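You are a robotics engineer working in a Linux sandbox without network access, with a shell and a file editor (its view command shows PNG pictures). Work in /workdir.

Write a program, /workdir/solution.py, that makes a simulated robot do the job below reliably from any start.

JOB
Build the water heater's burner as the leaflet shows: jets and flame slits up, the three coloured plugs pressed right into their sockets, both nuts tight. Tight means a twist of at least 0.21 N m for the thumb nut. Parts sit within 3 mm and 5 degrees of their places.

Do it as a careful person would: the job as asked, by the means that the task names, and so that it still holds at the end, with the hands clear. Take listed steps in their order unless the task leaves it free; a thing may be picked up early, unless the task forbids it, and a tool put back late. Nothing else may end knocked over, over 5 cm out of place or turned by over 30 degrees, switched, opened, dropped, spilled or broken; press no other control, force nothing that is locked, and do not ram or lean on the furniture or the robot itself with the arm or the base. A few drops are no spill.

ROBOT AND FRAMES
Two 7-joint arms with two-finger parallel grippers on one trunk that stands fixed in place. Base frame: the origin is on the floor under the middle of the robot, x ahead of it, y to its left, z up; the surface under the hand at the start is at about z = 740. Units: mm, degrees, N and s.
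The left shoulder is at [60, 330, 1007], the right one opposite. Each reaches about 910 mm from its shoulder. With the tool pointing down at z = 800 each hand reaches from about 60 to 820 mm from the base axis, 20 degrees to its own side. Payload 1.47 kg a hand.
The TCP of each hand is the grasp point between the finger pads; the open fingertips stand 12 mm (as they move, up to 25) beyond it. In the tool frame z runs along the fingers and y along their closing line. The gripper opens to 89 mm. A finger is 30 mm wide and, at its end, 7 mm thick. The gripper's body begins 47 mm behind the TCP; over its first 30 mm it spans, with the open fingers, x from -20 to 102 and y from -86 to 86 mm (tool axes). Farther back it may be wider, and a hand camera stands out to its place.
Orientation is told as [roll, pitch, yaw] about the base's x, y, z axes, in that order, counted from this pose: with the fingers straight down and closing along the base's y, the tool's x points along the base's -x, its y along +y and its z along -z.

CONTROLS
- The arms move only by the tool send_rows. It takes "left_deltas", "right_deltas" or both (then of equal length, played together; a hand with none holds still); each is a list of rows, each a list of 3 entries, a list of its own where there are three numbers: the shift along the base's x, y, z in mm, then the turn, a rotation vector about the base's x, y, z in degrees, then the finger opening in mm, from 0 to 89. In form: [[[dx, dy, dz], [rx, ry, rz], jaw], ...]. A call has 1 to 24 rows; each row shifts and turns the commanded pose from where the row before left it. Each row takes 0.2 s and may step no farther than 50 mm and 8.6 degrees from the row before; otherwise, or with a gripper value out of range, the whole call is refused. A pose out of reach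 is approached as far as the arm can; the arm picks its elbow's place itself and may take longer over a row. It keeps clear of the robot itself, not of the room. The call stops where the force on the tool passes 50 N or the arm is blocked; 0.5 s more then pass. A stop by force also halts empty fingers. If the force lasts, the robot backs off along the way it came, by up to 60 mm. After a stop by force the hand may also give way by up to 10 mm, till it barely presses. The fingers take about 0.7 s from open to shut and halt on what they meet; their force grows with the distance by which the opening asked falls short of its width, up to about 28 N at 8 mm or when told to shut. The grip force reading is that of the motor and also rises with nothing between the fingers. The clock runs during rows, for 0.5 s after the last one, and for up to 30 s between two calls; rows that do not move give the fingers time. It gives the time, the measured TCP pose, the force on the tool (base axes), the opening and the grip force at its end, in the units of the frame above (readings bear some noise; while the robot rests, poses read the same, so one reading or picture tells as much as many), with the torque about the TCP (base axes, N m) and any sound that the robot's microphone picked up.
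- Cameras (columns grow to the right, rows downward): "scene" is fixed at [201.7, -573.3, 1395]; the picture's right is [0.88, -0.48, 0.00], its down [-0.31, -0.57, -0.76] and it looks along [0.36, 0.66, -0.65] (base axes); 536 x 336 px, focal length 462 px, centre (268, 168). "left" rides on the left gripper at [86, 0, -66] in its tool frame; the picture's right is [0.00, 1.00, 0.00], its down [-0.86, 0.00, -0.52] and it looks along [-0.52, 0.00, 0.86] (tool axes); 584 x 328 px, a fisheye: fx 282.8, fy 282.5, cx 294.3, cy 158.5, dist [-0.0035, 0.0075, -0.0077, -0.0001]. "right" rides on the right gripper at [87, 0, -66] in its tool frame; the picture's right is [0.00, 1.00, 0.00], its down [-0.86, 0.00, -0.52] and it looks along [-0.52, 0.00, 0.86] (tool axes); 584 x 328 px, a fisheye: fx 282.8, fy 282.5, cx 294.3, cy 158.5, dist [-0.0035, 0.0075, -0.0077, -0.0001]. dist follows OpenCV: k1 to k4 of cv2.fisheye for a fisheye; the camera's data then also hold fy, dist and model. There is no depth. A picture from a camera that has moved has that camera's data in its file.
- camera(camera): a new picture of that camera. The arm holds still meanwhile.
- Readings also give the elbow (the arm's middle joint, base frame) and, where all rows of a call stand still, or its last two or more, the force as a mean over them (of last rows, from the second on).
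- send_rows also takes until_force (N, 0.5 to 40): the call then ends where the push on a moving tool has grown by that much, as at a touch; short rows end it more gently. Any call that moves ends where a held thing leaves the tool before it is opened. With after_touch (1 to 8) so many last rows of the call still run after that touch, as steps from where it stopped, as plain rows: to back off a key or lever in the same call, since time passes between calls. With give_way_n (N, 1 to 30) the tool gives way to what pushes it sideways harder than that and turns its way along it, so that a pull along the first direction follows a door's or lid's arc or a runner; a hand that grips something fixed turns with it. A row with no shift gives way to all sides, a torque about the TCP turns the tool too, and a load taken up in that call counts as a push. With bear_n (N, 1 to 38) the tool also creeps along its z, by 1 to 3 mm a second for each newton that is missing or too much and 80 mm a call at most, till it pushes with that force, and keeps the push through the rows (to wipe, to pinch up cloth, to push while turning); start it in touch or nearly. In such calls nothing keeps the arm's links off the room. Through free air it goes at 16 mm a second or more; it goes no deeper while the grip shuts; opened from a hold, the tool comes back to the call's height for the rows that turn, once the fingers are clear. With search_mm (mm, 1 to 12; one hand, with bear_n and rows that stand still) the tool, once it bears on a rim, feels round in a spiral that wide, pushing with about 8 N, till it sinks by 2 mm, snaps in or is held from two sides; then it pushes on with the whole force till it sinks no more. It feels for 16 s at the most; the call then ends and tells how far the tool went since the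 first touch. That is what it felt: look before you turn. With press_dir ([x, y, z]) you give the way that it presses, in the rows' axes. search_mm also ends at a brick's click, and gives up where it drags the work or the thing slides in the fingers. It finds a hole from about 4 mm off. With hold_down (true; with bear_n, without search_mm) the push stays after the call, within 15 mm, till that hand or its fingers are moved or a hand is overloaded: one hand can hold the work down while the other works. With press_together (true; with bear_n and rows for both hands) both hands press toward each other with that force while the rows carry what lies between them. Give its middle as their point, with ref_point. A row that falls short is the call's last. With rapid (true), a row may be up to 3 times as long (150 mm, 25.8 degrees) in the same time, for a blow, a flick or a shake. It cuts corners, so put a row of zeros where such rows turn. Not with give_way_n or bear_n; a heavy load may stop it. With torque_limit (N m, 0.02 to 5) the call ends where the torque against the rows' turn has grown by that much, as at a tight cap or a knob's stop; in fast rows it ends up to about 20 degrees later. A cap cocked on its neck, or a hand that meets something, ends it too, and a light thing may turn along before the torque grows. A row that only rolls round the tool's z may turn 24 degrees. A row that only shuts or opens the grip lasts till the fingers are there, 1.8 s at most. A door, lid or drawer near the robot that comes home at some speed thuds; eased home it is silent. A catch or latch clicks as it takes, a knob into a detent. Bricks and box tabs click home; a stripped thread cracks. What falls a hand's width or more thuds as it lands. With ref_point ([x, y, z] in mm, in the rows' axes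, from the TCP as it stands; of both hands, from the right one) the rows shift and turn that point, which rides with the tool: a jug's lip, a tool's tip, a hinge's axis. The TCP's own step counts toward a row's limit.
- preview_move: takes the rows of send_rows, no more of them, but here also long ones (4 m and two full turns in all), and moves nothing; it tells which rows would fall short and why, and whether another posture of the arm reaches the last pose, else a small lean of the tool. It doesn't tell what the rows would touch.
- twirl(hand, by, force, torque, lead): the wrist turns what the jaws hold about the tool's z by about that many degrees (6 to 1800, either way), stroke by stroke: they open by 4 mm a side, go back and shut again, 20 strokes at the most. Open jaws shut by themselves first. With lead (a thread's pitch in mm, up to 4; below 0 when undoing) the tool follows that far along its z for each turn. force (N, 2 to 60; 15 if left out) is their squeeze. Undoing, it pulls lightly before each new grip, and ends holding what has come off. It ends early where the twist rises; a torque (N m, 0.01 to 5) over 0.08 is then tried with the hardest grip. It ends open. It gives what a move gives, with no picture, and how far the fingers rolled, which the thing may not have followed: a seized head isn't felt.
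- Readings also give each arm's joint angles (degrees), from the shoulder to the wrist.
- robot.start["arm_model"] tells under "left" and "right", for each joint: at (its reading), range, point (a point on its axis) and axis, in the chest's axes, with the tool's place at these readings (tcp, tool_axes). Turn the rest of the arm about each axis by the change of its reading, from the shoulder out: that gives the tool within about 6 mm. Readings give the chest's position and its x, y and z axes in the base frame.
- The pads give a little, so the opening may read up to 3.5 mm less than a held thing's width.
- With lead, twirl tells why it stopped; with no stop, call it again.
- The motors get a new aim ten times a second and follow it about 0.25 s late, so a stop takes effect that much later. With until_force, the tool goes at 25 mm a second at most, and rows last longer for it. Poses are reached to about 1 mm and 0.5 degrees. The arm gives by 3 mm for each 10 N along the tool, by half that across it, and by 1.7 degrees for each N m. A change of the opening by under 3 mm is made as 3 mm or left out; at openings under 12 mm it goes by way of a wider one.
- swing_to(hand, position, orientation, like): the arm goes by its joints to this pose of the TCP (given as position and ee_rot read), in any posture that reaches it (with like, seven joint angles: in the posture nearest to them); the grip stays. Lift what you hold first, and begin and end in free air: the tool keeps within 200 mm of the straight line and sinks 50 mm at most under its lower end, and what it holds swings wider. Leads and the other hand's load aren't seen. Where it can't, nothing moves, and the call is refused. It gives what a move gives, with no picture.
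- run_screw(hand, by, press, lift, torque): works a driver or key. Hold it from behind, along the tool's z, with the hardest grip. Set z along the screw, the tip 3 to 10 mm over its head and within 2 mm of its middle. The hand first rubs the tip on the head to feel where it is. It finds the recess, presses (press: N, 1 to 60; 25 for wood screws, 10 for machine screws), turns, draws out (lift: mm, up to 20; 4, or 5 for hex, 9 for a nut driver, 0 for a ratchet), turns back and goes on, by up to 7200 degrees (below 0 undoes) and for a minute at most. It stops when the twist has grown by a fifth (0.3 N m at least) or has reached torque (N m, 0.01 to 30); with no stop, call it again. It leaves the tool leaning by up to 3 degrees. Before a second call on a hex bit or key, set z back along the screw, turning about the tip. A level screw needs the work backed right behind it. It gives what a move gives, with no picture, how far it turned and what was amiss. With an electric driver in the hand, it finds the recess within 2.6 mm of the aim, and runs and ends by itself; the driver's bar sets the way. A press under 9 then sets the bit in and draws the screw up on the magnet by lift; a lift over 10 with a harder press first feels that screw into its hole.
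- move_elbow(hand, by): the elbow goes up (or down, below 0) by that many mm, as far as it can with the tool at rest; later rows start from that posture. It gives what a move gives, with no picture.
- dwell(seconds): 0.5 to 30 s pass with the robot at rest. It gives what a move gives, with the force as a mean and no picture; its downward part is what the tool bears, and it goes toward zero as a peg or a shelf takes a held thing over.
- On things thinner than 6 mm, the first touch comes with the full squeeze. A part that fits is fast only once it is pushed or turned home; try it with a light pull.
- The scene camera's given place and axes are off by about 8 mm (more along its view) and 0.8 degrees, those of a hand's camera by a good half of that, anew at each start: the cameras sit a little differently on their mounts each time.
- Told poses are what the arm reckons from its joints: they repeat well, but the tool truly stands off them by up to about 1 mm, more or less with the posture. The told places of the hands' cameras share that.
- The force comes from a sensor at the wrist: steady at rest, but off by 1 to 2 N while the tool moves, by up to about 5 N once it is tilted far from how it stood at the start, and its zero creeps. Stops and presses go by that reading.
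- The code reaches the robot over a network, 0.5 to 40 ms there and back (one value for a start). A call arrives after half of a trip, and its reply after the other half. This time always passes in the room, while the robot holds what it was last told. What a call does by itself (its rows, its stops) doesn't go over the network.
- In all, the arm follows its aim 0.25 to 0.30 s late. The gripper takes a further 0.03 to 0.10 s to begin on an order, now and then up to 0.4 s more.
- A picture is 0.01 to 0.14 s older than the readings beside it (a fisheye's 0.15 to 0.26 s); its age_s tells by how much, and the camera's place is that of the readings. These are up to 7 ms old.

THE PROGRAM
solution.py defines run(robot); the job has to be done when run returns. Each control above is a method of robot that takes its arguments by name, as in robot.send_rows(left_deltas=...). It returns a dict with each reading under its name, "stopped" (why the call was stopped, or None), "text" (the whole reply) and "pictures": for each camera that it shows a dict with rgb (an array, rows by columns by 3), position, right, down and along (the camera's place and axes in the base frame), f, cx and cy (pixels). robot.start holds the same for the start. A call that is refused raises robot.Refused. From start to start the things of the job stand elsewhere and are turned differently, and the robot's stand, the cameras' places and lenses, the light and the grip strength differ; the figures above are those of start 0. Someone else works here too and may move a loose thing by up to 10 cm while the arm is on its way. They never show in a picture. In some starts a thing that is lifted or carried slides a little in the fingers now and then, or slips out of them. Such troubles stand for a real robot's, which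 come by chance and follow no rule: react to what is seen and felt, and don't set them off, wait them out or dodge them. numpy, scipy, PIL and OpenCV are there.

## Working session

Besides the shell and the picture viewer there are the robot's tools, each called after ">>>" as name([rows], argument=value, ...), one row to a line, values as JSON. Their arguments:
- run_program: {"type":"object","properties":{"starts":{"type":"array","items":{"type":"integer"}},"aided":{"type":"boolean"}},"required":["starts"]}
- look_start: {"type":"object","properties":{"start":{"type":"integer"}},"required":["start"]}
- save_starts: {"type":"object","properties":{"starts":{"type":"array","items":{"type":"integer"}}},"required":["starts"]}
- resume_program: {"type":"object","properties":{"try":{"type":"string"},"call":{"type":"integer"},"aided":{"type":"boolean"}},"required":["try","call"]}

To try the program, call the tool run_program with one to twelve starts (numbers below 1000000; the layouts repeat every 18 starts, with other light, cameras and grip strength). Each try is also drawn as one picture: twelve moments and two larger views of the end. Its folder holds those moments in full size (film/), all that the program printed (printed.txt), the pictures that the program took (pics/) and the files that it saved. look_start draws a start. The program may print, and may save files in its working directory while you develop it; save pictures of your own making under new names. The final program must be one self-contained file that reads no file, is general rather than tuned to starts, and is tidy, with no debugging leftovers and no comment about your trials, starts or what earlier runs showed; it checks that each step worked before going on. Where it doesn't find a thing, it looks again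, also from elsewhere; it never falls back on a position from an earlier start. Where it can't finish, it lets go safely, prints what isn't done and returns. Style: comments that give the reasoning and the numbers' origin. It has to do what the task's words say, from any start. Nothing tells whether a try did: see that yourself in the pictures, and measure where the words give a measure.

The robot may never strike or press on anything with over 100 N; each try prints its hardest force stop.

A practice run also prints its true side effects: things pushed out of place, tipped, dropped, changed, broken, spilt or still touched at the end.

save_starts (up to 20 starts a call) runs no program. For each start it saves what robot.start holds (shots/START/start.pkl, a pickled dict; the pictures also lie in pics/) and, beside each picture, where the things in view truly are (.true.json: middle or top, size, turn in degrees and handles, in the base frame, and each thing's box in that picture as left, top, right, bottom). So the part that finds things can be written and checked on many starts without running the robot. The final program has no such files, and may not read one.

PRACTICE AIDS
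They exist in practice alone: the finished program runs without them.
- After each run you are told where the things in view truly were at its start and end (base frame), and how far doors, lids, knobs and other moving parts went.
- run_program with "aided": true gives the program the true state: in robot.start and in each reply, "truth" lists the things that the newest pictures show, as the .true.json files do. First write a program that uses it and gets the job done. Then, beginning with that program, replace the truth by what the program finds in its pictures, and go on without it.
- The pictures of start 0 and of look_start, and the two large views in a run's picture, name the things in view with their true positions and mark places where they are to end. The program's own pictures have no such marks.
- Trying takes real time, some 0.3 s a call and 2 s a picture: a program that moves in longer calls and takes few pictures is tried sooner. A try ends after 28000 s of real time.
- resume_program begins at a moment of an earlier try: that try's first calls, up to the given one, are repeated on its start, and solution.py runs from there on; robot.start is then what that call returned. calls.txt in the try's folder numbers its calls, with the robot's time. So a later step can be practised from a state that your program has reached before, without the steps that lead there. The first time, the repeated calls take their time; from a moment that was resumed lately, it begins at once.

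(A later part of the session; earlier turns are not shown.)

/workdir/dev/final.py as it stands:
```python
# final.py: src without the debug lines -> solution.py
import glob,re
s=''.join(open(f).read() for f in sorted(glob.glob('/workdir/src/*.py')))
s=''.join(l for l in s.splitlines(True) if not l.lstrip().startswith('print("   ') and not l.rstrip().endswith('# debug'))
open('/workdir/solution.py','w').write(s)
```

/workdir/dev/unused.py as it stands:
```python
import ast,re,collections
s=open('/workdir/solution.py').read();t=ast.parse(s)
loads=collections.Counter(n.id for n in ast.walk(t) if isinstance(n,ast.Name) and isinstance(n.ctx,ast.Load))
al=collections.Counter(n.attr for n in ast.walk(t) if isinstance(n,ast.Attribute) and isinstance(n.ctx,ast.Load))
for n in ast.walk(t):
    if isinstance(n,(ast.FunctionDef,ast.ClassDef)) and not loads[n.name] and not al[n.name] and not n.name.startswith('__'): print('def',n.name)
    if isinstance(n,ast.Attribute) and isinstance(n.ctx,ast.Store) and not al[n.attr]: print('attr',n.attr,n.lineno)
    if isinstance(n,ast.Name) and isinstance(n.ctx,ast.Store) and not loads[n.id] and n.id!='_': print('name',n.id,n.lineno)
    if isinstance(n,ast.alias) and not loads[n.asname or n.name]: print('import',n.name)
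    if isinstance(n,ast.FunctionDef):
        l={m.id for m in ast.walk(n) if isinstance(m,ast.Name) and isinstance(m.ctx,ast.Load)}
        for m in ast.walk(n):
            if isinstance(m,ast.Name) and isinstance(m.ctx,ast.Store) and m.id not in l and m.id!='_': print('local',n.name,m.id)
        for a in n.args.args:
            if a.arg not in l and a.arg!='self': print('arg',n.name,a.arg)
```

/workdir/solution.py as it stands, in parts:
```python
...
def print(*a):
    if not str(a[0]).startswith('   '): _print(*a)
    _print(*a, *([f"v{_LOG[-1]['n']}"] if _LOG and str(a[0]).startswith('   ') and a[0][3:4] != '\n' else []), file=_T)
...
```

```bash
cd /workdir && python3 dev/final.py && python3 dev/unused.py; python3 -c "import solution; print('ok')"; awk 'length>120' solution.py; grep -n "print\|debug\|open(\|pickle\|truth" solution.py; wc -l solution.py; sed -n 1,430p solution.py
```

```text
def run
name STEP 315
ok
561:    def footprint(self):
566:        a, b = self.footprint(), other.footprint()
774:        rim = ((thing.footprint()[:, 0] - MAPPED[0]) / GRID).round().astype(np.int32)[:, ::-1].copy()
1900:                print(f"{step.name}: {mishap}")
1922:        print(f"Stopped: {mishap}.")
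1926:        print(f"The hands are not clear: {mishap}.")
1927:    print("Not done: " + ", ".join(step.name for step in job.to_do()) if job.to_do() else "The burner is built.")
1927 solution.py
"""Builds the water heater's burner: jet manifold, three plugs, six bars, clamp strap and two thumb nuts.

The hand cameras survey the table, and each thing is found by fitting its shape to the edges in their
pictures. For each part a hand and a grasp are chosen that suit both where it lies and where it goes. It is
found again from close by, checked in the fingers, aimed with part and frame in one picture, and lowered
by feel. A step counts as done once the part is seen in its place, heard to snap home or felt to come tight.
After any mishap the hands are cleared, the table is surveyed anew, and the step is tried again.
"""

import contextlib
import copy
import itertools
import operator

import cv2
import numpy as np
from scipy.ndimage import map_coordinates
from scipy.optimize import approx_fprime, least_squares
from scipy.spatial import ConvexHull
from scipy.spatial.transform import Rotation
from scipy.stats import qmc

# ---------------------------------------------------------------------------------------------
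# Poses. A pose is a 4 x 4 matrix; lengths are in mm, angles in degrees.
# ---------------------------------------------------------------------------------------------

TABLE = 740.0  # height of the work top, from the task
UP = np.array([0.0, 0.0, 1.0])
DOWN = np.diag([-1.0, 1.0, -1.0, 1.0])  # the tool at zero roll, pitch and yaw


def turn(axis, angle):
    """The pose (or stack of poses) of a turn about x, y or z (0, 1, 2)."""
    angle = np.radians(angle)
    i, j = (axis + 1) % 3, (axis + 2) % 3
    pose = np.tile(np.eye(4), np.shape(angle) + (1, 1))
    pose[..., i, i] = pose[..., j, j] = np.cos(angle)
    pose[..., j, i], pose[..., i, j] = np.sin(angle), -np.sin(angle)
    return pose


def shift(x=0.0, y=0.0, z=0.0):
    pose = np.eye(4)
    pose[:3, 3] = x, y, z
    return pose


def nudge(six):
    """The pose of a shift and a rotation vector."""
    pose = shift(*six[:3])
    pose[:3, :3] = Rotation.from_rotvec(six[3:], degrees=True).as_matrix()
    return pose


def rotvec(pose):
    return Rotation.from_matrix(pose[:3, :3]).as_rotvec(degrees=True)


def inv(pose):
    return np.linalg.inv(pose)


def apply(pose, points):
    return np.asarray(points, float) @ pose[:3, :3].T + pose[:3, 3]


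def norm(vectors):
    return np.linalg.norm(vectors, axis=-1)


def heading(vector):
    return np.degrees(np.arctan2(vector[1], vector[0]))


def gap(a, b):
    """Distance and angle between two poses."""
    return norm(a[:3, 3] - b[:3, 3]), norm(rotvec(inv(a) @ b))


# ---------------------------------------------------------------------------------------------
# Shapes: unions of convex solids, with sample points along their edges.
# ---------------------------------------------------------------------------------------------


def box(xs, ys, zs):
    return np.array(list(itertools.product(xs, ys, zs)), float)


def circle(x, y, z, radius, sides=20):
    a = np.arange(sides) * 2 * np.pi / sides
    return np.c_[x + radius * np.cos(a), y + radius * np.sin(a), np.full(sides, z)]


def hole(x, y, z, radius):
    return circle(x, y, z, radius, 12), UP


def rod(x, y, z0, z1, r0, r1=None):
    """An upright cylinder or cone."""
    return np.r_[circle(x, y, z0, r0), circle(x, y, z1, r1 or r0)]


class Shape:
    """Solids are corner lists; marks are closed outlines on faces, each with the way that its face looks."""

    def __init__(self, solids, marks=(), step=3.0):
        self.solids = solids
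        planes, edges = [], []
        for index, corners in enumerate(solids):
            hull = ConvexHull(corners)
            planes.append(np.unique(hull.equations.round(5) + 0.0, axis=0))
            for face, others in enumerate(hull.neighbors):
                for k, other in enumerate(others):
                    n1, n2 = hull.equations[[face, other], :3]
                    if face < other and n1 @ n2 < 0.999:
                        a, b = corners[np.delete(hull.simplices[face], k)]
                        edges.append((a, b, n1, n2, n1 @ n2 < 0.8, index))
        for outline, normal in marks:
            edges += [(a, b, normal, normal, True, -1) for a, b in zip(outline, np.roll(outline, 1, 0))]
        self.planes = np.concatenate(planes)
        self.first = np.cumsum([0] + [len(p) for p in planes[:-1]])
        rows = []
        for a, b, n1, n2, sharp, index in edges:
            count = max(1, round(norm(b - a) / step))
            rows += [np.r_[a + (b - a) * (i + 0.5) / count, (b - a) / norm(b - a), n1, n2, sharp, index,
                           norm(b - a) / count] for i in range(count)]
        rows = np.array(rows)
        # Where two solids join there is no edge to be seen.
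        rows = rows[((self.outside(rows[:, :3]) < 0.05).sum(1) < 2) | (rows[:, 13] < 0)]
        self.points, self.tangents, self.n1, self.n2 = (rows[:, i:i + 3] for i in (0, 3, 6, 9))
        self.sharp, self.solid, self.lengths = rows[:, 12] > 0, rows[:, 13].astype(int), rows[:, 14]
        self.corners = np.concatenate(solids)
        self.middle = (self.corners.min(0) + self.corners.max(0)) / 2
        self.first_corner = np.cumsum([0] + [len(corners) for corners in solids[:-1]])
        normals = self.planes[:, :3].round(1) * np.sign(self.planes[:, :3] @ [0.9, 0.31, 0.1])[:, None]
        self.axes = np.unique(normals + 0.0, axis=0)

    def foot(self, pose):
        """The height of the lowest point at a pose."""
        return apply(pose, self.corners)[:, 2].min()

    def outside(self, points):
        """About how far each point is outside each solid; inside, that is below zero."""
        return np.maximum.reduceat(points @ self.planes[:, :3].T + self.planes[:, 3], self.first, 1)

    def hides(self, points, eye):
        """Which of the points the shape hides from the eye (all in the shape's own axes)."""
        height = points @ self.planes[:, :3].T + self.planes[:, 3]
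        rate = (eye - points) @ self.planes[:, :3].T + 1e-9
        at = -height / rate
        enter = np.maximum.reduceat(np.where(rate < 0, at, 0), self.first, 1)
        leave = np.minimum.reduceat(np.where(rate > 0, at, 1), self.first, 1)
        return (np.maximum(enter, 0) < np.minimum(leave, 1)).any(1)

    def shown(self, eye):
        """Indices of the edge samples that the eye sees: outlines and sharp creases."""
        one = np.sum((eye - self.points) * self.n1, 1) > 0
        two = np.sum((eye - self.points) * self.n2, 1) > 0
        seen = np.flatnonzero((one != two) | (one & two & self.sharp))
        lifted = self.points[seen] + 0.2 * (self.n1[seen] + self.n2[seen])
        return seen[~self.hides(lifted, eye)]


# ---------------------------------------------------------------------------------------------
# The parts, as measured in close pictures. Each has its origin in the middle of its underside.
# ---------------------------------------------------------------------------------------------

SLOTS = (-75, -45, -15, 15, 45, 75)  # along the frame's x, from the white socket's side
SOCKETS = {"white": (-40, 3.9), "blue": (0, 5.2), "red": (40, 3.6)}  # x and the hole's radius
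SOCKET_Y, SOCKET_TOP = -79.0, 51.8
STUD_X, STUD_TOP, POST_TOP = 112.8, 106.4, 86.7
FLOOR, SLOT_BOTTOM = 3.2, 31.6


def frame_shape():
    solids = [box((-125.1, 125.1), (-58.6, 58.6), (0, FLOOR)), box((-55.6, 55.6), (-94, -58.9), (0, 33.6))]
    cuts = [-97.7] + [x + side * 6.4 for x in SLOTS for side in (-1, 1)] + [97.7]
    for s in (-1, 1):
        wall, comb = (s * 55.6, s * 58.9), (s * 38.4, s * 41.7)
        solids += [np.r_[box((-97.7, 97.7), wall, (FLOOR, 42.9)), box((-97.7, 97.7), (s * 57.2, wall[1]), (48.1,))],
                   box((-97.7, 97.7), comb, (FLOOR, SLOT_BOTTOM)),
                   box((s * 105.4, s * 120.9), (-11.6, 11.6), (FLOOR, POST_TOP)),
                   rod(s * STUD_X, 0, POST_TOP, STUD_TOP, 3),
                   box((s * 95.6, s * 97.5), (-9.5, 9.5), (FLOOR, 15.6))]
        solids += [box((s * 72, s * 97.5), (t * 9.5, t * 11.4), (FLOOR, 15.6)) for t in (-1, 1)]
        for a, b in zip(cuts[::2], cuts[1::2]):  # the combs' teeth, chamfered toward the slots
            tip = a + 2.8 * (a > -97), b - 2.8 * (b < 97)
            solids.append(np.r_[box((a, b), comb, (SLOT_BOTTOM, 46.6)), box(tip, comb, (52.1,))])
    solids += [rod(x, SOCKET_Y, 33.6, SOCKET_TOP, 10.7) for x, _ in SOCKETS.values()]
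    return Shape(solids, [hole(x, SOCKET_Y, SOCKET_TOP, bore) for x, bore in SOCKETS.values()], 4.0)


def plug_shape(pin, root, point):
    """A plug's origin is where its body meets its pin; z runs toward the long tip."""
    shape = Shape([rod(0, 0, -PIN, 0, pin), np.r_[rod(0, 0, 0, 20.5, BODY), circle(0, 0, 23.2, 4.9)],
                   rod(0, 0, 23.2, 45.3, root, point)], step=2.0)
    if point < 1.5:  # a thin, shiny wire shows its highlights rather than its edges
        shape.lengths[shape.solid == 2] *= 0.25
    return shape


PIN, BODY = 14.5, 7.5  # a plug's pin's length and its body's radius
FRAME = frame_shape()
MANIFOLD = Shape([box((-94.8, 94.8), (-8.9, 8.9), (0, 18))] + [rod(x, 0, 18, 26.2, 3.9, 1.3) for x in SLOTS])
BAR = Shape([np.r_[box((-54.7, 54.7), (-5.9, 5.9), (6, 54.6)), box((-50.2, 50.2), (-5.9, 5.9), (0,))]])
# Each side of a bar bears a bead like a Y that opens toward the slits: it tells which way up a fallen bar is.
BEAD = np.array([(1, 0, 5), (1, 0, 28.4), (30, 0, 41.8), (48, 0, 43.2), (48, 0, 45.2), (30, 0, 43.8), (0.1, 0, 30.2)])
BEADED_BAR = Shape(BAR.solids, [(np.r_[BEAD, BEAD[::-1] * (-1, 1, 1)] + (0, 5.9 * s, 0), np.array([0, s, 0]))
                                for s in (-1, 1)])
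STRAP = Shape([box((-125, 125), (-11, 11), (0, 8.7))], [hole(s * STUD_X, 0, 8.7, 3.5) for s in (-1, 1)])
NUT = Shape([rod(0, 0, 4.2, 14, 13.9), rod(0, 0, 0, 4.2, 7)], [hole(0, 0, 14, 2.9), (circle(0, 0, 0, 3.4, 12), -UP)])
PLUGS = {"white": plug_shape(3.8, 1.1, 1.1), "blue": plug_shape(4.8, 3.4, 4.6), "red": plug_shape(3.1, 2.9, 2.0)}
# A leaflet is a board that leans back from its foot; a stand fills the space behind it.
BOARD = Shape([np.r_[box((-210.5, 210.5), (0, 2), (1,)), box((-210.5, 210.5), (150, 152), (267,))]], step=8.0)
LEAFLET = Shape([np.r_[BOARD.corners, box((-210.5, 210.5), (195,), (0,))]], step=100.0)


def fingertip(opening):
    """How far the fingers end beyond the TCP: they swing on links 55 mm long."""
    return np.sqrt(55 ** 2 - ((opening - 19) / 2) ** 2) - 29.7


def finger_solids(opening, grow=0.0):
    """In tool axes, for each finger: its pad, its thicker back, its heel, and the knuckle that drives it."""
    tip, half = fingertip(opening), opening / 2
    outlines = ((15, ((half - grow, tip), (half + 7, tip), (half + 7, tip - 45), (half - grow, tip - 45))),
                (15, ((half + 3, tip - 14), (half + 13, tip - 14), (half + 13, tip - 75), (half + 3, tip - 75))),
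                (12, ((half + 13, tip - 43), (half + 26, tip - 56), (half + 26, tip - 75), (half + 13, tip - 75))),
                (7, ((half + 26, tip - 56), (51 + 0.78 * half, -37 - 0.72 * half), (52, -90), (half, tip - 75))))
    return [np.array([(x * (wide + grow), s * (y + grow * (y > half)), z + grow) for y, z in outline for x in (-1, 1)])
            for s in (-1, 1) for wide, outline in outlines]


# Straight stretches of the outline that the open fingers show to their own camera, in tool axes.
FINGER_OUTLINE = np.concatenate([np.linspace(a, b, 12) * (1, s, 1) for s in (-1, 1) for a, b in (
    ((12, 55.0, -20), (12, 55.0, -2)), ((12, 48.5, 13.1), (12, 53.0, 13.1)),
    ((10, 45.4, 11.8), (-12, 45.4, 11.8)), ((-16, 45.4, 8), (-16, 45.4, -20)))])


# ---------------------------------------------------------------------------------------------
# Pictures, and fitting shapes to their edges.
# ---------------------------------------------------------------------------------------------


def sample(image, pixels):
    """Bilinear look-up for a 2-D array of pixel places."""
    pixels = pixels.astype(np.float32)
    return cv2.remap(image, pixels[..., 0], pixels[..., 1], cv2.INTER_LINEAR)


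class Camera:
    """What is learned of a hand camera, for all its pictures."""

    def __init__(self):
        self.mount = np.zeros(6)  # corrects its told place: a shift and a turn about the TCP, in tool axes
        self.table = np.ones(3)  # the table's colour as it sees it


class View:
    """A picture of a hand camera."""

    def __init__(self, picture, camera, tool, opening):
        self.camera, self.mount, self.tool, self.opening = camera, camera.mount, tool, opening
        self.told = np.eye(4)
        self.told[:3] = np.array([picture[k] for k in ("right", "down", "along", "position")]).T
        self.focal = np.array([picture["f"], picture["fy"]])
        self.centre = np.array([picture["cx"], picture["cy"]])
        self.dist = np.asarray(picture["dist"], float)
        self.rgb = picture["rgb"]
        self.size = np.array(self.rgb.shape[1::-1])
        # The square root evens out the contrast between the dark frame and the light parts.
        self.tone = cv2.GaussianBlur(np.sqrt(self.rgb.astype(np.float32) / 255), (0, 0), 0.6)
        self.free = self.clear_of_fingers()

    @property
    def pose(self):
        return self.tool @ nudge(self.mount) @ inv(self.tool) @ self.told

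    def lens(self, local):
        """Pixels of points given in the camera's axes (OpenCV's fisheye model)."""
        radius = np.hypot(local[..., 0], local[..., 1]) + 1e-9
        angle = np.arctan2(radius, local[..., 2])
        bent = angle * np.polyval(np.r_[self.dist[::-1], 1], np.minimum(angle, 1.3) ** 2)
        return local[..., :2] * (bent / radius)[..., None] * self.focal + self.centre

    def project(self, points):
        return self.lens(apply(inv(self.pose), points))

    def outline(self, solid, pose):
        """The pixel outline of a convex solid; its sides bend in the fisheye, so they are subdivided."""
        between = np.linspace(solid[:, None], solid[None], 5).reshape(-1, 3)
        return cv2.convexHull(self.project(apply(pose, between)).round().astype(np.int32))

    def clear_of_fingers(self):
        """Mask of the pixels that show the room: inside the lens's image circle and beside the fingers."""
        pixels = np.stack(np.meshgrid(*map(np.arange, self.size)), -1)
        mask = (norm((pixels - self.centre) / self.focal) < 1.0).astype(np.uint8)
        for solid in finger_solids(self.opening, 1.5 if self.mount.any() else 8.0):
            cv2.fillConvexPoly(mask, self.outline(solid, self.tool), 0)
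        return cv2.erode(mask, np.ones((5, 5), np.uint8), borderValue=0) > 0

    def covers(self, pixels):
        column, row = np.moveaxis(np.clip(pixels.round(), 0, self.size - 1).astype(int), -1, 0)
        return self.free[row, column]

    def tint(self, rgb):
        """Red over green, blue over green and lightness, as logarithms and relative to the table."""
        red, green, blue = np.moveaxis(np.log((rgb + 2.0) / self.camera.table), -1, 0)
        return np.stack([red - green, blue - green, (red + green + blue) / 3], -1)


class Edges:
    """The edges of a shape that one view should show, and where it really shows them."""

    STEP = 0.025  # a change of tone per pixel that is about three times the cameras' grain

    def __init__(self, view, shape, pose, others, width):
        eye = view.pose[:3, 3]
        index = shape.shown(apply(inv(pose), eye))
        index = index[view.covers(view.project(apply(pose, shape.points[index])))]
        for other in others:
            back = inv(other.pose)
            index = index[~other.shape.hides(apply(back @ pose, shape.points[index]), apply(back, eye))]
        points = shape.points[index]
        seen = inv(view.pose) @ pose
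        local = apply(seen, points)
        self.pixels = view.lens(local)
        rates = np.stack([view.lens(local + 0.1 * axis) - self.pixels for axis in np.eye(3)], -1) / 0.1
        along = np.einsum("nij,nj->ni", rates, shape.tangents[index] @ seen[:3, :3].T)
        # An edge seen from afar or end-on has fewer pixels of its own than it has samples.
        self.weight = np.minimum(norm(along) * shape.lengths[index] / 3, 1.0)
        along /= norm(along)[:, None] + 1e-9
        across = along[:, ::-1] * [1, -1]
        # How each sample moves across its edge as the shape or the camera shifts and turns.
        slope = np.einsum("ni,nij->nj", across, rates)
        own, in_tool = slope @ seen[:3, :3], slope @ (inv(view.pose) @ view.tool)[:3, :3]
        self.by_pose = np.c_[own, np.radians(np.cross(points, own))]
        self.by_mount = -np.c_[in_tool, np.radians(np.cross(apply(inv(view.tool) @ pose, points), in_tool))]
        self.offset = self.trust = np.zeros(0)
        if len(index):
            self.measure(view, along, across, width)

    def measure(self, view, along, across, width):
        """Offset and trust of the picture's best edge within about `width` pixels of each sample."""
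        reach = np.ceil(2.5 * width) + 1
        steps = np.arange(-reach, reach + 0.1, 0.5)
        line = self.pixels[:, None] + steps[:, None] * across[:, None]
        tone = sum(sample(view.tone, line + k * along[:, None]) for k in (-1.2, 0, 1.2)) / 3
        change = norm(tone[:, 2:] - tone[:, :-2])
        left, mid, right, steps = change[:, :-2], change[:, 1:-1], change[:, 2:], steps[2:-2]
        trust = mid ** 2 / (mid ** 2 + self.STEP ** 2) * ((mid >= left) & (mid > right))
        best = np.argmax(trust * np.exp(-0.5 * (steps / width) ** 2), 1)
        at = np.arange(len(best)), best
        fine = 0.25 * (right[at] - left[at]) / (2 * mid[at] - left[at] - right[at] + 1e-9)
        self.offset, self.trust = steps[best] + np.clip(fine, -0.25, 0.25), trust[at]


FLAT = (4, 4, 0, 0, 0, 4)  # the doubt in a first guess of a thing that lies on something level
FIXED = (0,) * 6


def fit(shape, pose, views, doubt=FLAT, axes=None, others=(), widths=(3, 2, 1.3, 0.9, 0.9), mount_doubt=FIXED):
    """Moves a shape till its edges lie on those of the pictures; returns its pose and the match (0 to 1).

    `doubt` is that of the first guess, along and about `axes` (a pose; the base's axes at the shape if
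    left out). `others` may hide it. With `mount_doubt` the views are of one camera, whose
    correction is fitted too, in place."""
    local = inv(pose) @ (shift(*pose[:3, 3]) if axes is None else axes)
    turned, lever = local[:3, :3], np.radians(np.cross(local[:3, 3], local[:3, :3].T).T)
    basis = np.block([[turned, lever], [np.zeros((3, 3)), turned]]) * doubt
    total = np.zeros(12)
    for width in widths:
        edges = [Edges(view, shape, pose, others, width) for view in views]
        slopes = np.concatenate([np.c_[e.by_pose @ basis, e.by_mount * mount_doubt] for e in edges])
        offset, trust, weight = np.concatenate([[e.offset, e.trust, e.weight] for e in edges], 1)
        step = np.zeros(12)
        for _ in range(6):
            pull = weight * trust / (width ** 2 + 4 * (offset - slopes @ step) ** 2)
            step = np.linalg.solve(slopes.T @ (slopes * pull[:, None]) + np.eye(12), slopes.T @ (pull * offset) - total)
        total += step
        pose = pose @ nudge(basis @ step[:6])
        views[0].mount += step[6:] * mount_doubt
    hits = weight * trust * np.exp(-((offset - slopes @ step) ** 2))
    return pose, hits.sum() / (weight.sum() + 5)


def best_of(fits):
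    """Of several (pose, match), the one that matches best."""
    return max(fits, key=lambda result: result[1], default=(None, 0.0))


def place_camera(views):
    """Finds a camera's true place on its hand. Only the open fingers are dark in all its pictures."""
    view = views[0]
    light = np.sort([v.tone.mean(2) for v in views], 0)[-3:].mean(0)
    light = cv2.resize(light, None, fx=3, fy=3, interpolation=cv2.INTER_CUBIC)
    back, finger = np.percentile(light[600:, 400:1400], (60, 8))  # the fingers fill a fifth of this patch
    dark = (light < (back + finger) / 2).astype(np.uint8)
    depth = cv2.distanceTransform(dark, cv2.DIST_L2, 5) - cv2.distanceTransform(1 - dark, cv2.DIST_L2, 5)
    outline = apply(view.tool, FINGER_OUTLINE)

    def off_outline(place):
        view.mount[:3] = place
        pixels = np.clip(view.project(outline) * 3 + 1, 0, np.array(depth.shape[::-1]) - 1)
        return map_coordinates(depth, pixels.T[::-1], order=1) / 3

    place = view.mount[:3].copy()
    for scale in (10, 3, 1):
        place = least_squares(off_outline, place, loss="cauchy", f_scale=scale,
                              jac=lambda at: approx_fprime(at, off_outline, 0.3)).x
    view.mount[:3] = place
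    for view in views:
        view.free = view.clear_of_fingers()


def balance_camera(views):
    """Finds the table's colour: the commonest one in the middle of the pictures."""
    colours = np.concatenate([v.rgb[40:-40:6, 100:-100:6][v.free[40:-40:6, 100:-100:6]] for v in views]) + 2.0
    bluish = colours[:, 2] / colours[:, 0]  # the table is bluer than paper, wood and steel
    table = np.median(colours[bluish > np.median(bluish)], 0)
    for _ in range(5):
        ratio = np.log(colours / table)
        table = np.median(colours[(np.ptp(ratio, axis=1) < 0.1) & (abs(ratio[:, 1]) < 0.4)], 0)
    views[0].camera.table = table


# ---------------------------------------------------------------------------------------------
# Finding things: outlines and colours are matched in a plan view, then checked in the pictures.
# ---------------------------------------------------------------------------------------------
```

```bash
cd /workdir && sed -n 430,900p solution.py
```

```text
# Middle and spread of each colour's tint (see View.tint), measured on the parts.
COLOURS = {"brass": ((0.35, -0.8, -0.2), (0.2, 0.25, 0.8)), "red": ((1.0, -0.13, -0.4), (0.3, 0.2, 0.6)),
           "blue": ((-0.27, 0.47, -0.4), (0.2, 0.17, 0.5)), "white": ((0.14, -0.1, 0.3), (0.09, 0.08, 0.3)),
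           "dark": ((0.11, -0.05, -0.85), (0.1, 0.1, 0.4)), "table": ((0, 0, 0), (0.08, 0.06, 0.7)),
           "steel": ((0.16, -0.11, -0.4), (0.08, 0.06, 0.9)), "wood": ((0.33, -0.41, -0.1), (0.1, 0.12, 0.5)),
           "sky": ((-0.45, 0.38, -0.35), (0.2, 0.15, 0.5))}


def likeness(tint, colour):
    middle, spread = COLOURS[colour]
    return np.exp(-0.5 * np.sum(((tint - middle) / spread) ** 2, -1))


class Kind:
    """A sort of thing. `rests` are the ways it can lie, each a pose over its spot on the table and the height
    of the outline that it shows from above; it is laid down in the first. `paint` gives points of known colour;
    `yaws` is the range of turns in which it looks different."""

    def __init__(self, name, shape, rests, paint, yaws=(0, 180)):
        self.name, self.shape, self.rests, self.paint, self.yaws = name, shape, rests, paint, yaws


def dots(a, b, count=9):
    return np.linspace(a, b, count)


def plug_kind(colour):
    paint = {colour: dots((0, 0, 4), (0, 0, 18)), "brass": dots((0, 0, -12), (0, 0, -4)),
             "table": box((0,), (-10, 10), (-14, -8, 30, 36, 42))}
    # It lies on its body, or tipped by 13 degrees over the body's shoulder, on the end of its tip.
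    rests = [(shift(5.5) @ turn(1, 90 + tip) @ shift(-BODY, 0, -20.5), BODY + tip / 10) for tip in (0, 13)]
    return Kind(colour, PLUGS[colour], rests, paint, (0, 360))


LEAFLETS = Kind("leaflet", BOARD, [(shift(), 1)], {
    "white": dots((-205, 4, 6), (205, 4, 6), 40),
    "table": np.r_[dots((-200, -8, 0), (200, -8, 0)), box((-228, -218, 218, 228), (0, 4), (0,))]}, (-105, -75))
FRAMES = Kind("frame", FRAME, [(shift(), 49)], {
    colour: circle(x, SOCKET_Y, SOCKET_TOP, 8, 8) for colour, (x, _) in SOCKETS.items()}, (0, 360))
MANIFOLDS = Kind("manifold", MANIFOLD, [(shift(), 18)], {"brass": dots((-90, 0, 18), (90, 0, 18), 40)})
BARS = Kind("bar", BAR, [(shift(), 55), (shift(z=8), 63)], {"steel": box(range(-50, 51, 5), (-4, 4), (55,))})
STRAPS = Kind("strap", STRAP, [(shift(), 9), (shift(z=12), 21)], {"dark": dots((-105, 0, 9), (105, 0, 9), 40)})
NUTS = Kind("nut", NUT, [(shift(), 14)], {"brass": circle(0, 0, 14, 9)}, (0, 1))
BLOCKS = Kind("block", Shape([box((-58, 58), (-20, 20), (0, 23))]), [(shift(), 23)],
              {"wood": box(range(-50, 51, 10), (-14, 14), (23,))})
RACKS = Kind("rack", Shape([box((-48, 48), (-40, 40), (0, 8))] + [box(xs, (-40, 40), (8, 22)) for xs in (
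    (-48, -41), (-27, -7), (7, 27), (41, 48))]), [(shift(), 22)], {"wood": box((-17, 17), range(-35, 36, 7), (22,))})
RESTS = Kind("rest", Shape([box((-72, 72), (-8, 8), (0, 3))] + [box(xs, (-20, 20), (0, 12)) for xs in (
    (-72, -88), (72, 88))]), [(shift(), 7)],
    {"wood": np.r_[dots((-65, 0, 3), (65, 0, 3)), box((-80, 80), (-15, 0, 15), (12,))]})
HOUSINGS = Kind("housing", Shape([rod(0, 0, 0, 106, 29)]), [(shift(), 106)], {"sky": circle(0, 0, 106, 22)}, (0, 1))
PLUG_KINDS = {colour: plug_kind(colour) for colour in SOCKETS}

CELL = 2.0  # of a plan view; a pixel covers 1.5 mm from the survey's height
TOP = np.array([[210, -620], [960, 620]])  # the stretch of table that the hands reach, from its near edge


def plan_view(views, height, colours, area):
    """What the views agree on at one height: layers of edge direction and of each colour."""
    grid = np.stack(np.meshgrid(*map(np.arange, *area, (CELL, CELL)), [height], indexing="ij"), -1)[:, :, 0]
    layers = np.zeros(grid.shape[:2] + (2 + len(colours),), np.float32)
    total = np.full(grid.shape[:2], 0.02, np.float32)
    for view in views:
        eye = view.pose[:3, 3]
        reach = (eye[2] - height) * 1.3
        patch = tuple(slice(*np.clip((eye[i] + np.array([-reach, reach]) - area[0][i]) // CELL, 0, None).astype(int))
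                      for i in (0, 1))
        if min(grid[patch].shape) < 3:
            continue
        pixels = view.project(grid[patch])
        # Steep views count most: they look past the neighbours.
        weight = view.covers(pixels) * np.exp(-3 * (norm(grid[patch][..., :2] - eye[:2]) / reach) ** 2)
        tone = sample(view.tone, pixels)
        gx, gy = np.gradient(tone, axis=(0, 1))
        xx, yy, xy = np.sum(gx * gx, -1), np.sum(gy * gy, -1), np.sum(gx * gy, -1)
        tint = view.tint(255 * tone ** 2)
        strength = xx + yy + Edges.STEP ** 2
        layers[patch] += weight[..., None] * np.dstack(
            [(xx - yy) / strength, 2 * xy / strength] + [likeness(tint, colour) for colour in colours])
        total[patch] += weight
    return layers / total[..., None]


def likely_spots(kind, rest, level, views, area, count):
    """The best places of a thing in the plan view, as (score, pose)."""
    radius = norm(apply(rest, kind.shape.corners)[:, :2]).max()
    coarse = 1 if radius < 70 else 2  # big things need less detail
    layers = plan_view(views, TABLE + level, list(kind.paint), area)
    layers = cv2.blur(layers, (2 * coarse - 1,) * 2)[::coarse, ::coarse]
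    cell, half = CELL * coarse, int(radius / CELL / coarse) + 2
    index = kind.shape.shown(apply(inv(rest), [0, 0, 5000]))
    index = index[abs(apply(rest, kind.shape.points[index])[:, 2] - level) < 8]
    best = np.full(layers.shape[:2], -1, np.float32)
    yaws = np.zeros_like(best)
    for yaw in np.arange(*kind.yaws, min(np.degrees(1.5 * cell / radius), 10)):
        pose = turn(2, yaw) @ rest
        tx, ty = (kind.shape.tangents[index] @ pose[:2, :3].T).T
        share = kind.shape.lengths[index] / np.sum(kind.shape.lengths[index] * (tx ** 2 + ty ** 2))
        marks = [(kind.shape.points[index], share * value) for value in (ty ** 2 - tx ** 2, -2 * tx * ty)]
        marks += [(points, 0.7 / len(points) / len(kind.paint)) for points in kind.paint.values()]
        score = 0
        for layer, (points, value) in enumerate(marks):
            kernel = np.zeros((2 * half + 1,) * 2, np.float32)
            np.add.at(kernel, tuple((apply(pose, points)[:, :2] / cell + half).round().astype(int).T), value)
            score = score + cv2.filter2D(layers[..., layer], -1, kernel, borderType=cv2.BORDER_CONSTANT)
        yaws[score > best], best = yaw, np.maximum(best, score)
    peaks = np.argwhere(best == cv2.dilate(best, np.ones((9, 9), np.uint8)))
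    peaks = peaks[np.argsort(-best[tuple(peaks.T)])[:count]]
    return [(best[i, j], shift(*(area[0] + cell * np.array([i, j])), TABLE) @ turn(2, yaws[i, j]) @ rest)
            for i, j in peaks]


def nearest(views, pose, count):
    return sorted(views, key=lambda view: norm(view.pose[:3, 3] - pose[:3, 3])
                  + 1000 * ~view.covers(view.project(pose[:3, 3])))[:count]


class Thing:
    def __init__(self, shape, pose, kind=None):
        self.shape, self.pose, self.kind = shape, pose, kind
        self.handled = False  # once a part has been gripped or has fallen, it may lie any way up

    @property
    def middle(self):
        return apply(self.pose, self.shape.middle)

    @property
    def corners(self):
        return apply(self.pose, self.shape.corners)

    def footprint(self):
        return cv2.convexHull(self.corners[:, :2].astype(np.float32))

    def overlaps(self, other):
        """Whether the two would have to stand in the same place."""
        a, b = self.footprint(), other.footprint()
        return cv2.intersectConvexConvex(a, b)[0] > 0.25 * min(cv2.contourArea(a), cv2.contourArea(b))


def colour_match(kind, pose, views):
    """How well the pictures show all of a thing's colours where they should be (0 to 1)."""
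    product = 1.0
    for colour, points in kind.paint.items():
        pixels = [view.project(apply(pose, points)) for view in views]
        alike = [likeness(view.tint(sample(view.rgb, at[None])[0]), colour) * view.covers(at)
                 for view, at in zip(views, pixels)]
        product *= np.percentile(alike, 70, axis=0).mean()  # some views are blocked or dazzled
    return product ** (1 / len(kind.paint))


def find(kind, count, views, known=(), area=TOP, least=0.2):
    """Up to `count` things of a kind that are not among the known ones, the surest first."""
    tried = []
    for rest, level in kind.rests:
        spots = [(score, pose) for score, pose in likely_spots(kind, rest, level, views, area, 30 * count)
                 if not any(Thing(kind.shape, pose).overlaps(other) for other in known)]
        for score, pose in spots[:2 * count + 3]:
            close = nearest(views, pose, 5)
            pose, match = fit(kind.shape, pose, close, widths=(3, 2, 1.3, 1))
            # From afar a part on its stand is hard to tell from one on the table, and is the likelier.
            belief = score * match * colour_match(kind, pose, close) * (1.3 if kind.shape.foot(rest) > 4 else 1)
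            tried.append((belief, Thing(kind.shape, pose, kind)))
    found = []
    for belief, thing in sorted(tried, key=lambda entry: -entry[0]):
        if belief > least and not any(thing.overlaps(other) for other in found):
            found.append(thing)
    return found[:count]


def look_closely(thing, views, others, sideways):
    """Fits a lying thing that may have rolled `sideways` or tipped a little; returns its pose and the match."""
    tipped = [thing.pose @ inv(a) @ b for (a, _), (b, _) in itertools.permutations(thing.kind.rests, 2)]
    tipped = [pose for pose in tipped if abs(thing.shape.foot(pose) - thing.shape.foot(thing.pose)) < 1]
    across = turn(2, heading(sideways))
    fits = []
    for pose, x, y in itertools.product([thing.pose, *tipped], range(-12, 13, 4), (0, -4, 4)):
        seen, match = fit(thing.shape, shift(*apply(across, [x, y, 0])) @ pose, views, (3, 3, 0.7, 0, 0, 4),
                          others=others, widths=(4, 2, 1.3, 1))
        # Bare metal mirrors its surroundings, so colour only has a say. The height is better known than seen.
        fits.append((shift(z=(pose - seen)[2, 3]) @ seen, match * (1 + colour_match(thing.kind, seen, views)) / 2))
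    return best_of(fits)


# ---------------------------------------------------------------------------------------------
# Finding a part that has fallen: it may lie any way up, aslant, and on top of other things.
# ---------------------------------------------------------------------------------------------


def standing(shape, turned):
    """The rest in which a shape that is turned so stands with its middle over its spot."""
    rest = turned @ shift(*-shape.middle)
    return shift(z=-shape.foot(rest)) @ rest


def fallen(kind, shape, paint, *ways):
    """A kind with more rests than its usual ones; each is given by a turn and its outline's height."""
    rests = kind.rests + [(standing(shape, turned), level) for turned, level in ways]
    return Kind(kind.name, shape, rests, paint, (0, 360))


ON_SIDE, ON_END, ON_HEAD = turn(0, 90), turn(1, 90), turn(0, 180)
FALLEN = {MANIFOLDS: fallen(MANIFOLDS, MANIFOLD, {"brass": dots((-90, 0, 9), (90, 0, 9), 40)}, (ON_SIDE, 15)),
          BARS: fallen(BARS, BEADED_BAR, {"steel": box(range(-45, 46, 10), (-3, 3), (12, 27, 42))}, (ON_SIDE, 12)),
          STRAPS: fallen(STRAPS, STRAP, {"dark": dots((-105, 0, 4), (105, 0, 4), 40)}, (ON_SIDE, 22)),
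          NUTS: fallen(NUTS, NUT, {"brass": circle(0, 0, 9, 9)}, (ON_HEAD, 10), (ON_END, 20)),
          **{kind: fallen(kind, kind.shape, {key: kind.paint[key] for key in (colour, "brass")})
             for colour, kind in PLUG_KINDS.items()}}
# Ways to set a fit off anew, about the part's middle: small and large nudges, tilts, and rolls about its length.
JOLTS = [jolt for nudges in (2 * qmc.Halton(6, scramble=False).random(37)[1:] - 1).reshape(3, 12, 6) for jolt in (
    *(nudge(six * (9, 9, 9, 22, 22, 22) / (1 + 2 * (n % 2))) for n, six in enumerate(nudges)),
    *turn(1, [-35, 35]), *turn(0, [90, 270, 180]))]


def unexplained(view, known):
    """A copy of a view that is blind to the edges of the known things."""
    drawn = np.zeros(view.free.shape, np.uint8)
    for thing in known:
        index = thing.shape.shown(apply(inv(thing.pose), view.pose[:3, 3]))
        half = thing.shape.tangents[index] * thing.shape.lengths[index, None] / 2
        ends = view.project(apply(thing.pose, thing.shape.points[index, None] + [[-1], [1]] * half[:, None]))
        cv2.polylines(drawn, ends.round().astype(np.int32), False, 1, 2)
    view = copy.copy(view)
    view.free = view.free & (drawn == 0)
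    return view


def beside(pose, things):
    """The things that could hide or bear a part at a pose."""
    return [t for t in things if t.shape.outside(apply(inv(t.pose), pose[None, :3, 3])).min() < 130]


def perch(kind, pose, known):
    """How far a part is from lying on something: by how much it floats, or is sunk into things.
    A part that is back on its stand hides it, so the stand's height counts as a floor too."""
    shape = kind.shape

    def height(points):
        return min([points[:, 2].min() - TABLE] + [t.shape.outside(apply(inv(t.pose), points)).min() for t in known])

    pierced = min([0] + [shape.outside(apply(inv(pose) @ t.pose, t.shape.points)).min() for t in known])
    core = min(height(apply(pose, (shape.points + 2 * shape.middle) / 3)), 0)
    off_floors = [abs(shape.foot(pose) - shape.foot(rest) - TABLE) for rest, _ in kind.rests]
    return abs(min(height(apply(pose, shape.points)), *off_floors)) - pierced - 4 * core


def belief_in(kind, pose, views, known):
    """Fits a fallen part freely; returns its pose and how well that accounts for the pictures."""
    if kind is FALLEN[BARS] and pose[2, 2] > 0.9:  # an upright bar is known by its top; its sides mirror other things
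        kind = BARS
    middle = shift(*apply(pose, kind.shape.middle))
    pose, match = fit(kind.shape, pose, views, (4, 4, 4, 6, 6, 6), middle, known, (4, 2.5, 1.5, 1))
    if pose[2, 2] < -0.7 and kind.shape is not NUT:  # only a nut comes to rest on its head
        return pose, 0.0
    if abs(pose[2, :3]).max() < 0.998 and kind.name not in SOCKETS:  # flat, within 3.6 degrees, is likelier than aslant
        match *= 0.8
    return pose, match * np.sqrt(colour_match(kind, pose, views)) / (1 + (perch(kind, pose, known) / 9) ** 2)


def jolted(kind, pose, views, known, jolts=JOLTS):
    """The best of many fits, each of which starts a little off the best so far."""
    best, middle = belief_in(kind, pose, views, known), shift(*kind.shape.middle)
    for jolt in jolts:
        best = best_of([best, belief_in(kind, best[0] @ middle @ jolt @ inv(middle), views, known)])
    return best


def likely_falls(kind, views, known, lost, guesses):
    """A few poses in which a part may lie that was lost at a point, the likeliest first. It is sought on
    the whole table, and near that point also at each height up to the strap's."""
    area = np.clip(lost[:2] + [[-220], [220]], *TOP)
    blind = {view: unexplained(view, known) for view in views}
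    spots = [spot for (rest, level), raised in itertools.product(kind.rests, range(0, 100, 9))
             for spot in likely_spots(kind, shift(z=raised) @ rest, level + raised, blind.values(),
                                      area if raised else TOP, 12)
             if perch(kind, spot[1], beside(spot[1], known)) < 14]
    poses = guesses + [pose for _, pose in sorted(spots, key=lambda spot: -spot[0])[:50]]
    for jolts, count in (([], 10), (JOLTS[:17], 4)):
        fits = [jolted(kind, pose, [blind[view] for view in nearest(views, pose, 6)], beside(pose, known), jolts)
                for pose in poses]
        poses = []
        for pose, _ in sorted(fits, key=lambda seen: -seen[1] / (1 + (norm(seen[0][:2, 3] - lost[:2]) / 300) ** 2)):
            if len(poses) < count and all(norm(apply(pose - other, kind.shape.middle)) > 10 for other in poses):
                poses.append(pose)
    return poses


def settled(kind, pose, held):
    """A pose put in terms of the rest that it is nearest to, and right into that rest if it is within the error
    of a fit. Round parts look alike at any turn about their axis, the others at a half turn. A plug that
    stands in its socket is given the turn in which it was last `held`."""
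    if kind.name in SOCKETS and pose[2, 2] > 0.9:
        return pose @ turn(2, heading(held[:, 0]) - heading(pose[:, 0]))
    spins = turn(2, np.arange(0, 360, 5 if kind.shape is NUT or kind.name in SOCKETS else 180))
    choices = []
    for spun, (rest, _) in itertools.product(pose @ spins, kind.rests):
        flat = turn(2, heading((spun @ inv(rest))[:, 0])) @ rest
        flat = shift(*(apply(pose, kind.shape.middle) - apply(flat, kind.shape.middle))[:2], TABLE) @ flat
        choices.append((norm(apply(spun - flat, kind.shape.corners)).max(), -spun[2, :3] @ rest[2, :3], spun, flat))
    off, _, _, flat = min(choices, key=lambda choice: choice[0])
    return flat if off < 3.5 else min(choices, key=lambda choice: choice[1])[2]


# ---------------------------------------------------------------------------------------------
# Everything else on the table, as boxes to keep clear of.
# ---------------------------------------------------------------------------------------------

GRID, TALLEST = 3.0, 180.0  # the map's cell; apart from the leaflets, nothing is taller than the cruet's handle
MAPPED = TOP + [[110, 0], [0, 0]]  # nearer the table's edge the cameras look past things at the floor
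COLUMNS = np.stack(np.meshgrid(*map(np.arange, *MAPPED, (GRID, GRID)), [TABLE], indexing="ij"), -1)[:, :, 0]
PARTS = {STRAPS: 1, MANIFOLDS: 1, NUTS: 2, BARS: 6, **dict.fromkeys(PLUG_KINDS.values(), 1)}
# What a raised part hides of its stand: a bar's share of its rack, and the strap's rest.
STANDS = {BARS: Shape([box((-40, 40), (-17, 17), (0, 22))]), STRAPS: RESTS.shape}


def backdrop(view, leaflets):
    """Mask of the pixels that show the bare table or a leaflet's paper."""
    red, blue, light = np.moveaxis(view.tint(255 * view.tone ** 2), -1, 0)
    # Grey things are at least 0.15 warmer than the table, the blue filter housings 0.5 colder.
    mask = (red - blue < 0.09) & (red - blue > -0.25) & (abs(red + blue) < 0.15) & (light > -0.8)
    board = np.zeros(mask.shape, np.uint8)
    for leaflet in leaflets:
        face = np.linspace(dots((-208, 0, 1), (208, 0, 1), 30), dots((-208, 150, 265), (208, 150, 265), 30), 30)
        rim = np.r_[face[0], face[:, -1], face[-1, ::-1], face[::-1, 0]]
        if apply(inv(leaflet.pose), view.pose[:3, 3]) @ [0, -267, 150] > 0:  # seen from its front
            cv2.fillPoly(board, [view.project(apply(leaflet.pose, rim)).round().astype(np.int32)], 1)
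    return (mask | (board > 0) & (abs(red - blue - 0.2) < 0.15) & (light > -0.4)) & view.free


def clutter(views, known):
    """Boxes round whatever hides the table and is not a known thing.

    A point is free if two cameras look through it at the backdrop; the rest counts as solid."""
    masks = [backdrop(view, [t for t in known if t.kind is LEAFLETS]) for view in views]

    def solid(points):
        votes = 0
        for view, mask in zip(views, masks):
            column, row = np.clip(view.project(points).round(), 0, view.size - 1).astype(int).T
            votes = votes + mask[row, column]
        return votes < 2

    taken = solid(COLUMNS.reshape(-1, 3) + [0, 0, 3 * GRID]).reshape(COLUMNS.shape[:2]).astype(np.uint8)
    for thing in known:
        rim = ((thing.footprint()[:, 0] - MAPPED[0]) / GRID).round().astype(np.int32)[:, ::-1].copy()
        cv2.fillConvexPoly(taken, rim, 0)
        cv2.polylines(taken, [rim], True, 0, 7)  # and the shadow at its foot
    cells = np.argwhere(cv2.morphologyEx(taken, cv2.MORPH_OPEN, np.ones((4, 4), np.uint8)))
    points = COLUMNS[tuple(cells.T)]
    heights = np.max([level * solid(points + [0, 0, level]) for level in np.arange(TALLEST, 0, -3 * GRID)], 0)
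    tiles = (cells // 15) @ [1000, 1]
    boxes = []
    for tile in np.unique(tiles):
        low, high = points[tiles == tile].min(0) - GRID, points[tiles == tile].max(0) + GRID
        top = TABLE + np.percentile(heights[tiles == tile], 80) + 3 * GRID
        boxes.append(box((low[0], high[0]), (low[1], high[1]), (TABLE, top)))
    return [Thing(Shape(boxes, step=200.0), shift())] if boxes else []


def find_leaflets(views):
    leaflets = find(LEAFLETS, 3, views, area=MAPPED + [[250, -330], [50, 330]])
    for leaflet in leaflets:
        leaflet.shape = LEAFLET
    return leaflets


def take_stock(views, known, unseen=()):
    """Everything on the table: the known things, the parts that were found, and the things to keep clear of.
    No look-alike is taken for a part that is known to be `unseen`."""
    things = list(known)
    for kind, count in [(HOUSINGS, 3), *PARTS.items(), (BLOCKS, 1)]:
        count -= sum(thing.kind is kind for thing in [*known, *unseen])
        things += find(kind, count, views, things) if count > 0 else []
    for kind, count in ((RACKS, 2), (RESTS, 1)):
        things += find(kind, count, views, [thing for thing in things if thing.kind not in PARTS])
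    for thing in list(things):
        if thing.kind in STANDS and abs(thing.pose[2, 3] - TABLE - thing.kind.rests[1][0][2, 3]) < 0.1:
            things.append(Thing(STANDS[thing.kind], shift(z=TABLE - thing.pose[2, 3]) @ thing.pose))
    return things + clutter(views, things)


# ---------------------------------------------------------------------------------------------
# The arms.
# ---------------------------------------------------------------------------------------------

# The links at zero joint angles, as robot.start["arm_model"] gives them.
UPPER, FORE, WRIST = np.array([[52.5, 0, 293], [-77.5, 0, 342.5], [-76, 0, 247]])
OPEN = 89.0
SIDES = (1, -1)  # left and right, as the sign of y


class Mishap(Exception):
    """A try at a step has gone wrong."""


def shoulder(side):
    return np.array([60.0, 330.0 * side, 1007.0])


def posture(tool, side):
    """The easiest posture that reaches a pose, as (strain, last joint's angle, wrist, elbow), or None.

    The last joint's angle is tried in steps; the other six follow from it in closed form."""
    q7 = np.arange(-168, 169, 2.0)
    r6 = (tool @ turn(2, -q7 - 180))[:, :3, :3]
    wrist = tool[:3, 3] - r6 @ WRIST
    reach = np.einsum("nji,nj->ni", r6, wrist - shoulder(side))
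    length, apart = norm(reach), norm(wrist - shoulder(-side))
    bend = (length ** 2 - UPPER @ UPPER - FORE @ FORE) / (2 * norm(UPPER) * norm(FORE))
    q4 = np.degrees(np.arccos(np.clip(bend, -1, 1))) + heading(UPPER[::-2]) - heading(FORE[::-2])
    span = turn(1, -q4)[:, :3, :3] @ UPPER + FORE
    sine = -reach[:, 1] / span[:, 0]
    q5 = np.degrees(np.arcsin(np.clip(sine, -1, 1)))
    q6 = np.degrees(np.arctan2(span[:, 0] * np.cos(np.radians(q5)), span[:, 2])
                    - np.arctan2(reach[:, 0], reach[:, 2]))
    q6 = (q6 + 140) % 360 - 140
    r4 = r6 @ (turn(1, -q6) @ turn(2, -q5))[:, :3, :3]
    swivel = np.degrees(np.arcsin(r4[:, 2, 1]))
    # The arm is straight at 649 mm; the wrist is singular at q6 = 0; the last joint ends at 175; within
    # 250 mm of the other shoulder the wrist meets the other arm. The strain rises steeply toward these.
    good = ((length < 648) & (length > 250) & (abs(sine) < 1) & (q6 > 12) & (q6 < 165) & (abs(swivel) < 35)
            & (apart > 250))
    comfort = (swivel / 15) ** 2 + (q5 / 80) ** 2
    strain = (comfort + np.interp(length, (600, 640, 648), (0, 2, 12)) + np.interp(q6, (12, 16, 30), (8, 1.4, 0))
              + np.interp(abs(q7), (140, 156, 166), (0, 1.6, 12)) + np.interp(apart, (250, 290, 330), (12, 2, 0)))
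    best = np.argmin(np.where(good, comfort + length / 20, np.inf))
    if not good[best] or abs(q7[best]) > 166:
        return None
    return strain[best], q7[best], wrist[best], wrist[best] - r4[best] @ FORE


def lean_and_yaw(tool):
    """An orientation as a yaw about the vertical, followed by the least lean (a rotation vector)."""
    axis = np.cross([0, 0, -1.0], tool[:3, 2])
    lean = axis / (norm(axis) + 1e-12) * heading([-tool[2, 2], norm(axis)])
    return lean, heading((nudge(np.r_[0, 0, 0, -lean]) @ tool @ DOWN)[:3, 0])


def line(start, goal, side, step=40.0):
    """Poses along a straight line, in steps that fit into rows.

    The last joint cannot pass the yaw at which the camera points to the shoulder, so a wide
    turn goes the way round that avoids it."""
    (lean0, yaw0), (lean1, yaw1) = lean_and_yaw(start), lean_and_yaw(goal)
    sweep = (yaw1 - yaw0 + 180) % 360 - 180
    if abs(sweep) > 12:
        bearing0, bearing1 = (heading(apply(t, [0, 0, -WRIST[2]]) - shoulder(side)) for t in (start, goal))
        sweep = bearing1 + (yaw1 - bearing1) % 360 - bearing0 - (yaw0 - bearing0) % 360
    way = goal[:3, 3] - start[:3, 3]
    count = max(1, int(np.ceil(max(norm(way) / step, (norm(lean1 - lean0) + abs(sweep)) / 7))))
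    return [nudge(np.r_[start[:3, 3] + t * way, lean0 + t * (lean1 - lean0)]) @ turn(2, yaw0 + t * sweep) @ DOWN
            for t in np.arange(1, count + 1) / count]


class Arm:
    def __init__(self, robot, name):
        self.robot, self.name, self.side = robot, name, 1 if name == "left" else -1
        self.camera = Camera()
        self.jaw = OPEN
        self.held = self.taken = None  # the part in the fingers, in tool axes: as last seen and as taken
        self.heard = ""
        self.read(robot.start)
        self.unloaded = self.force  # the force reading in free air

    def read(self, reply):
        self.tool = shift(*reply[self.name + "_position"])
        self.tool[:3, :3] = Rotation.from_euler("xyz", reply[self.name + "_ee_rot"], degrees=True).as_matrix()
        self.tool = self.tool @ DOWN
        self.force = np.array(reply[self.name + "_ft_force"], float)
        self.width = reply[self.name + "_grip_width"]
        self.joints = np.array(reply[self.name + "_joint angles"], float)
```

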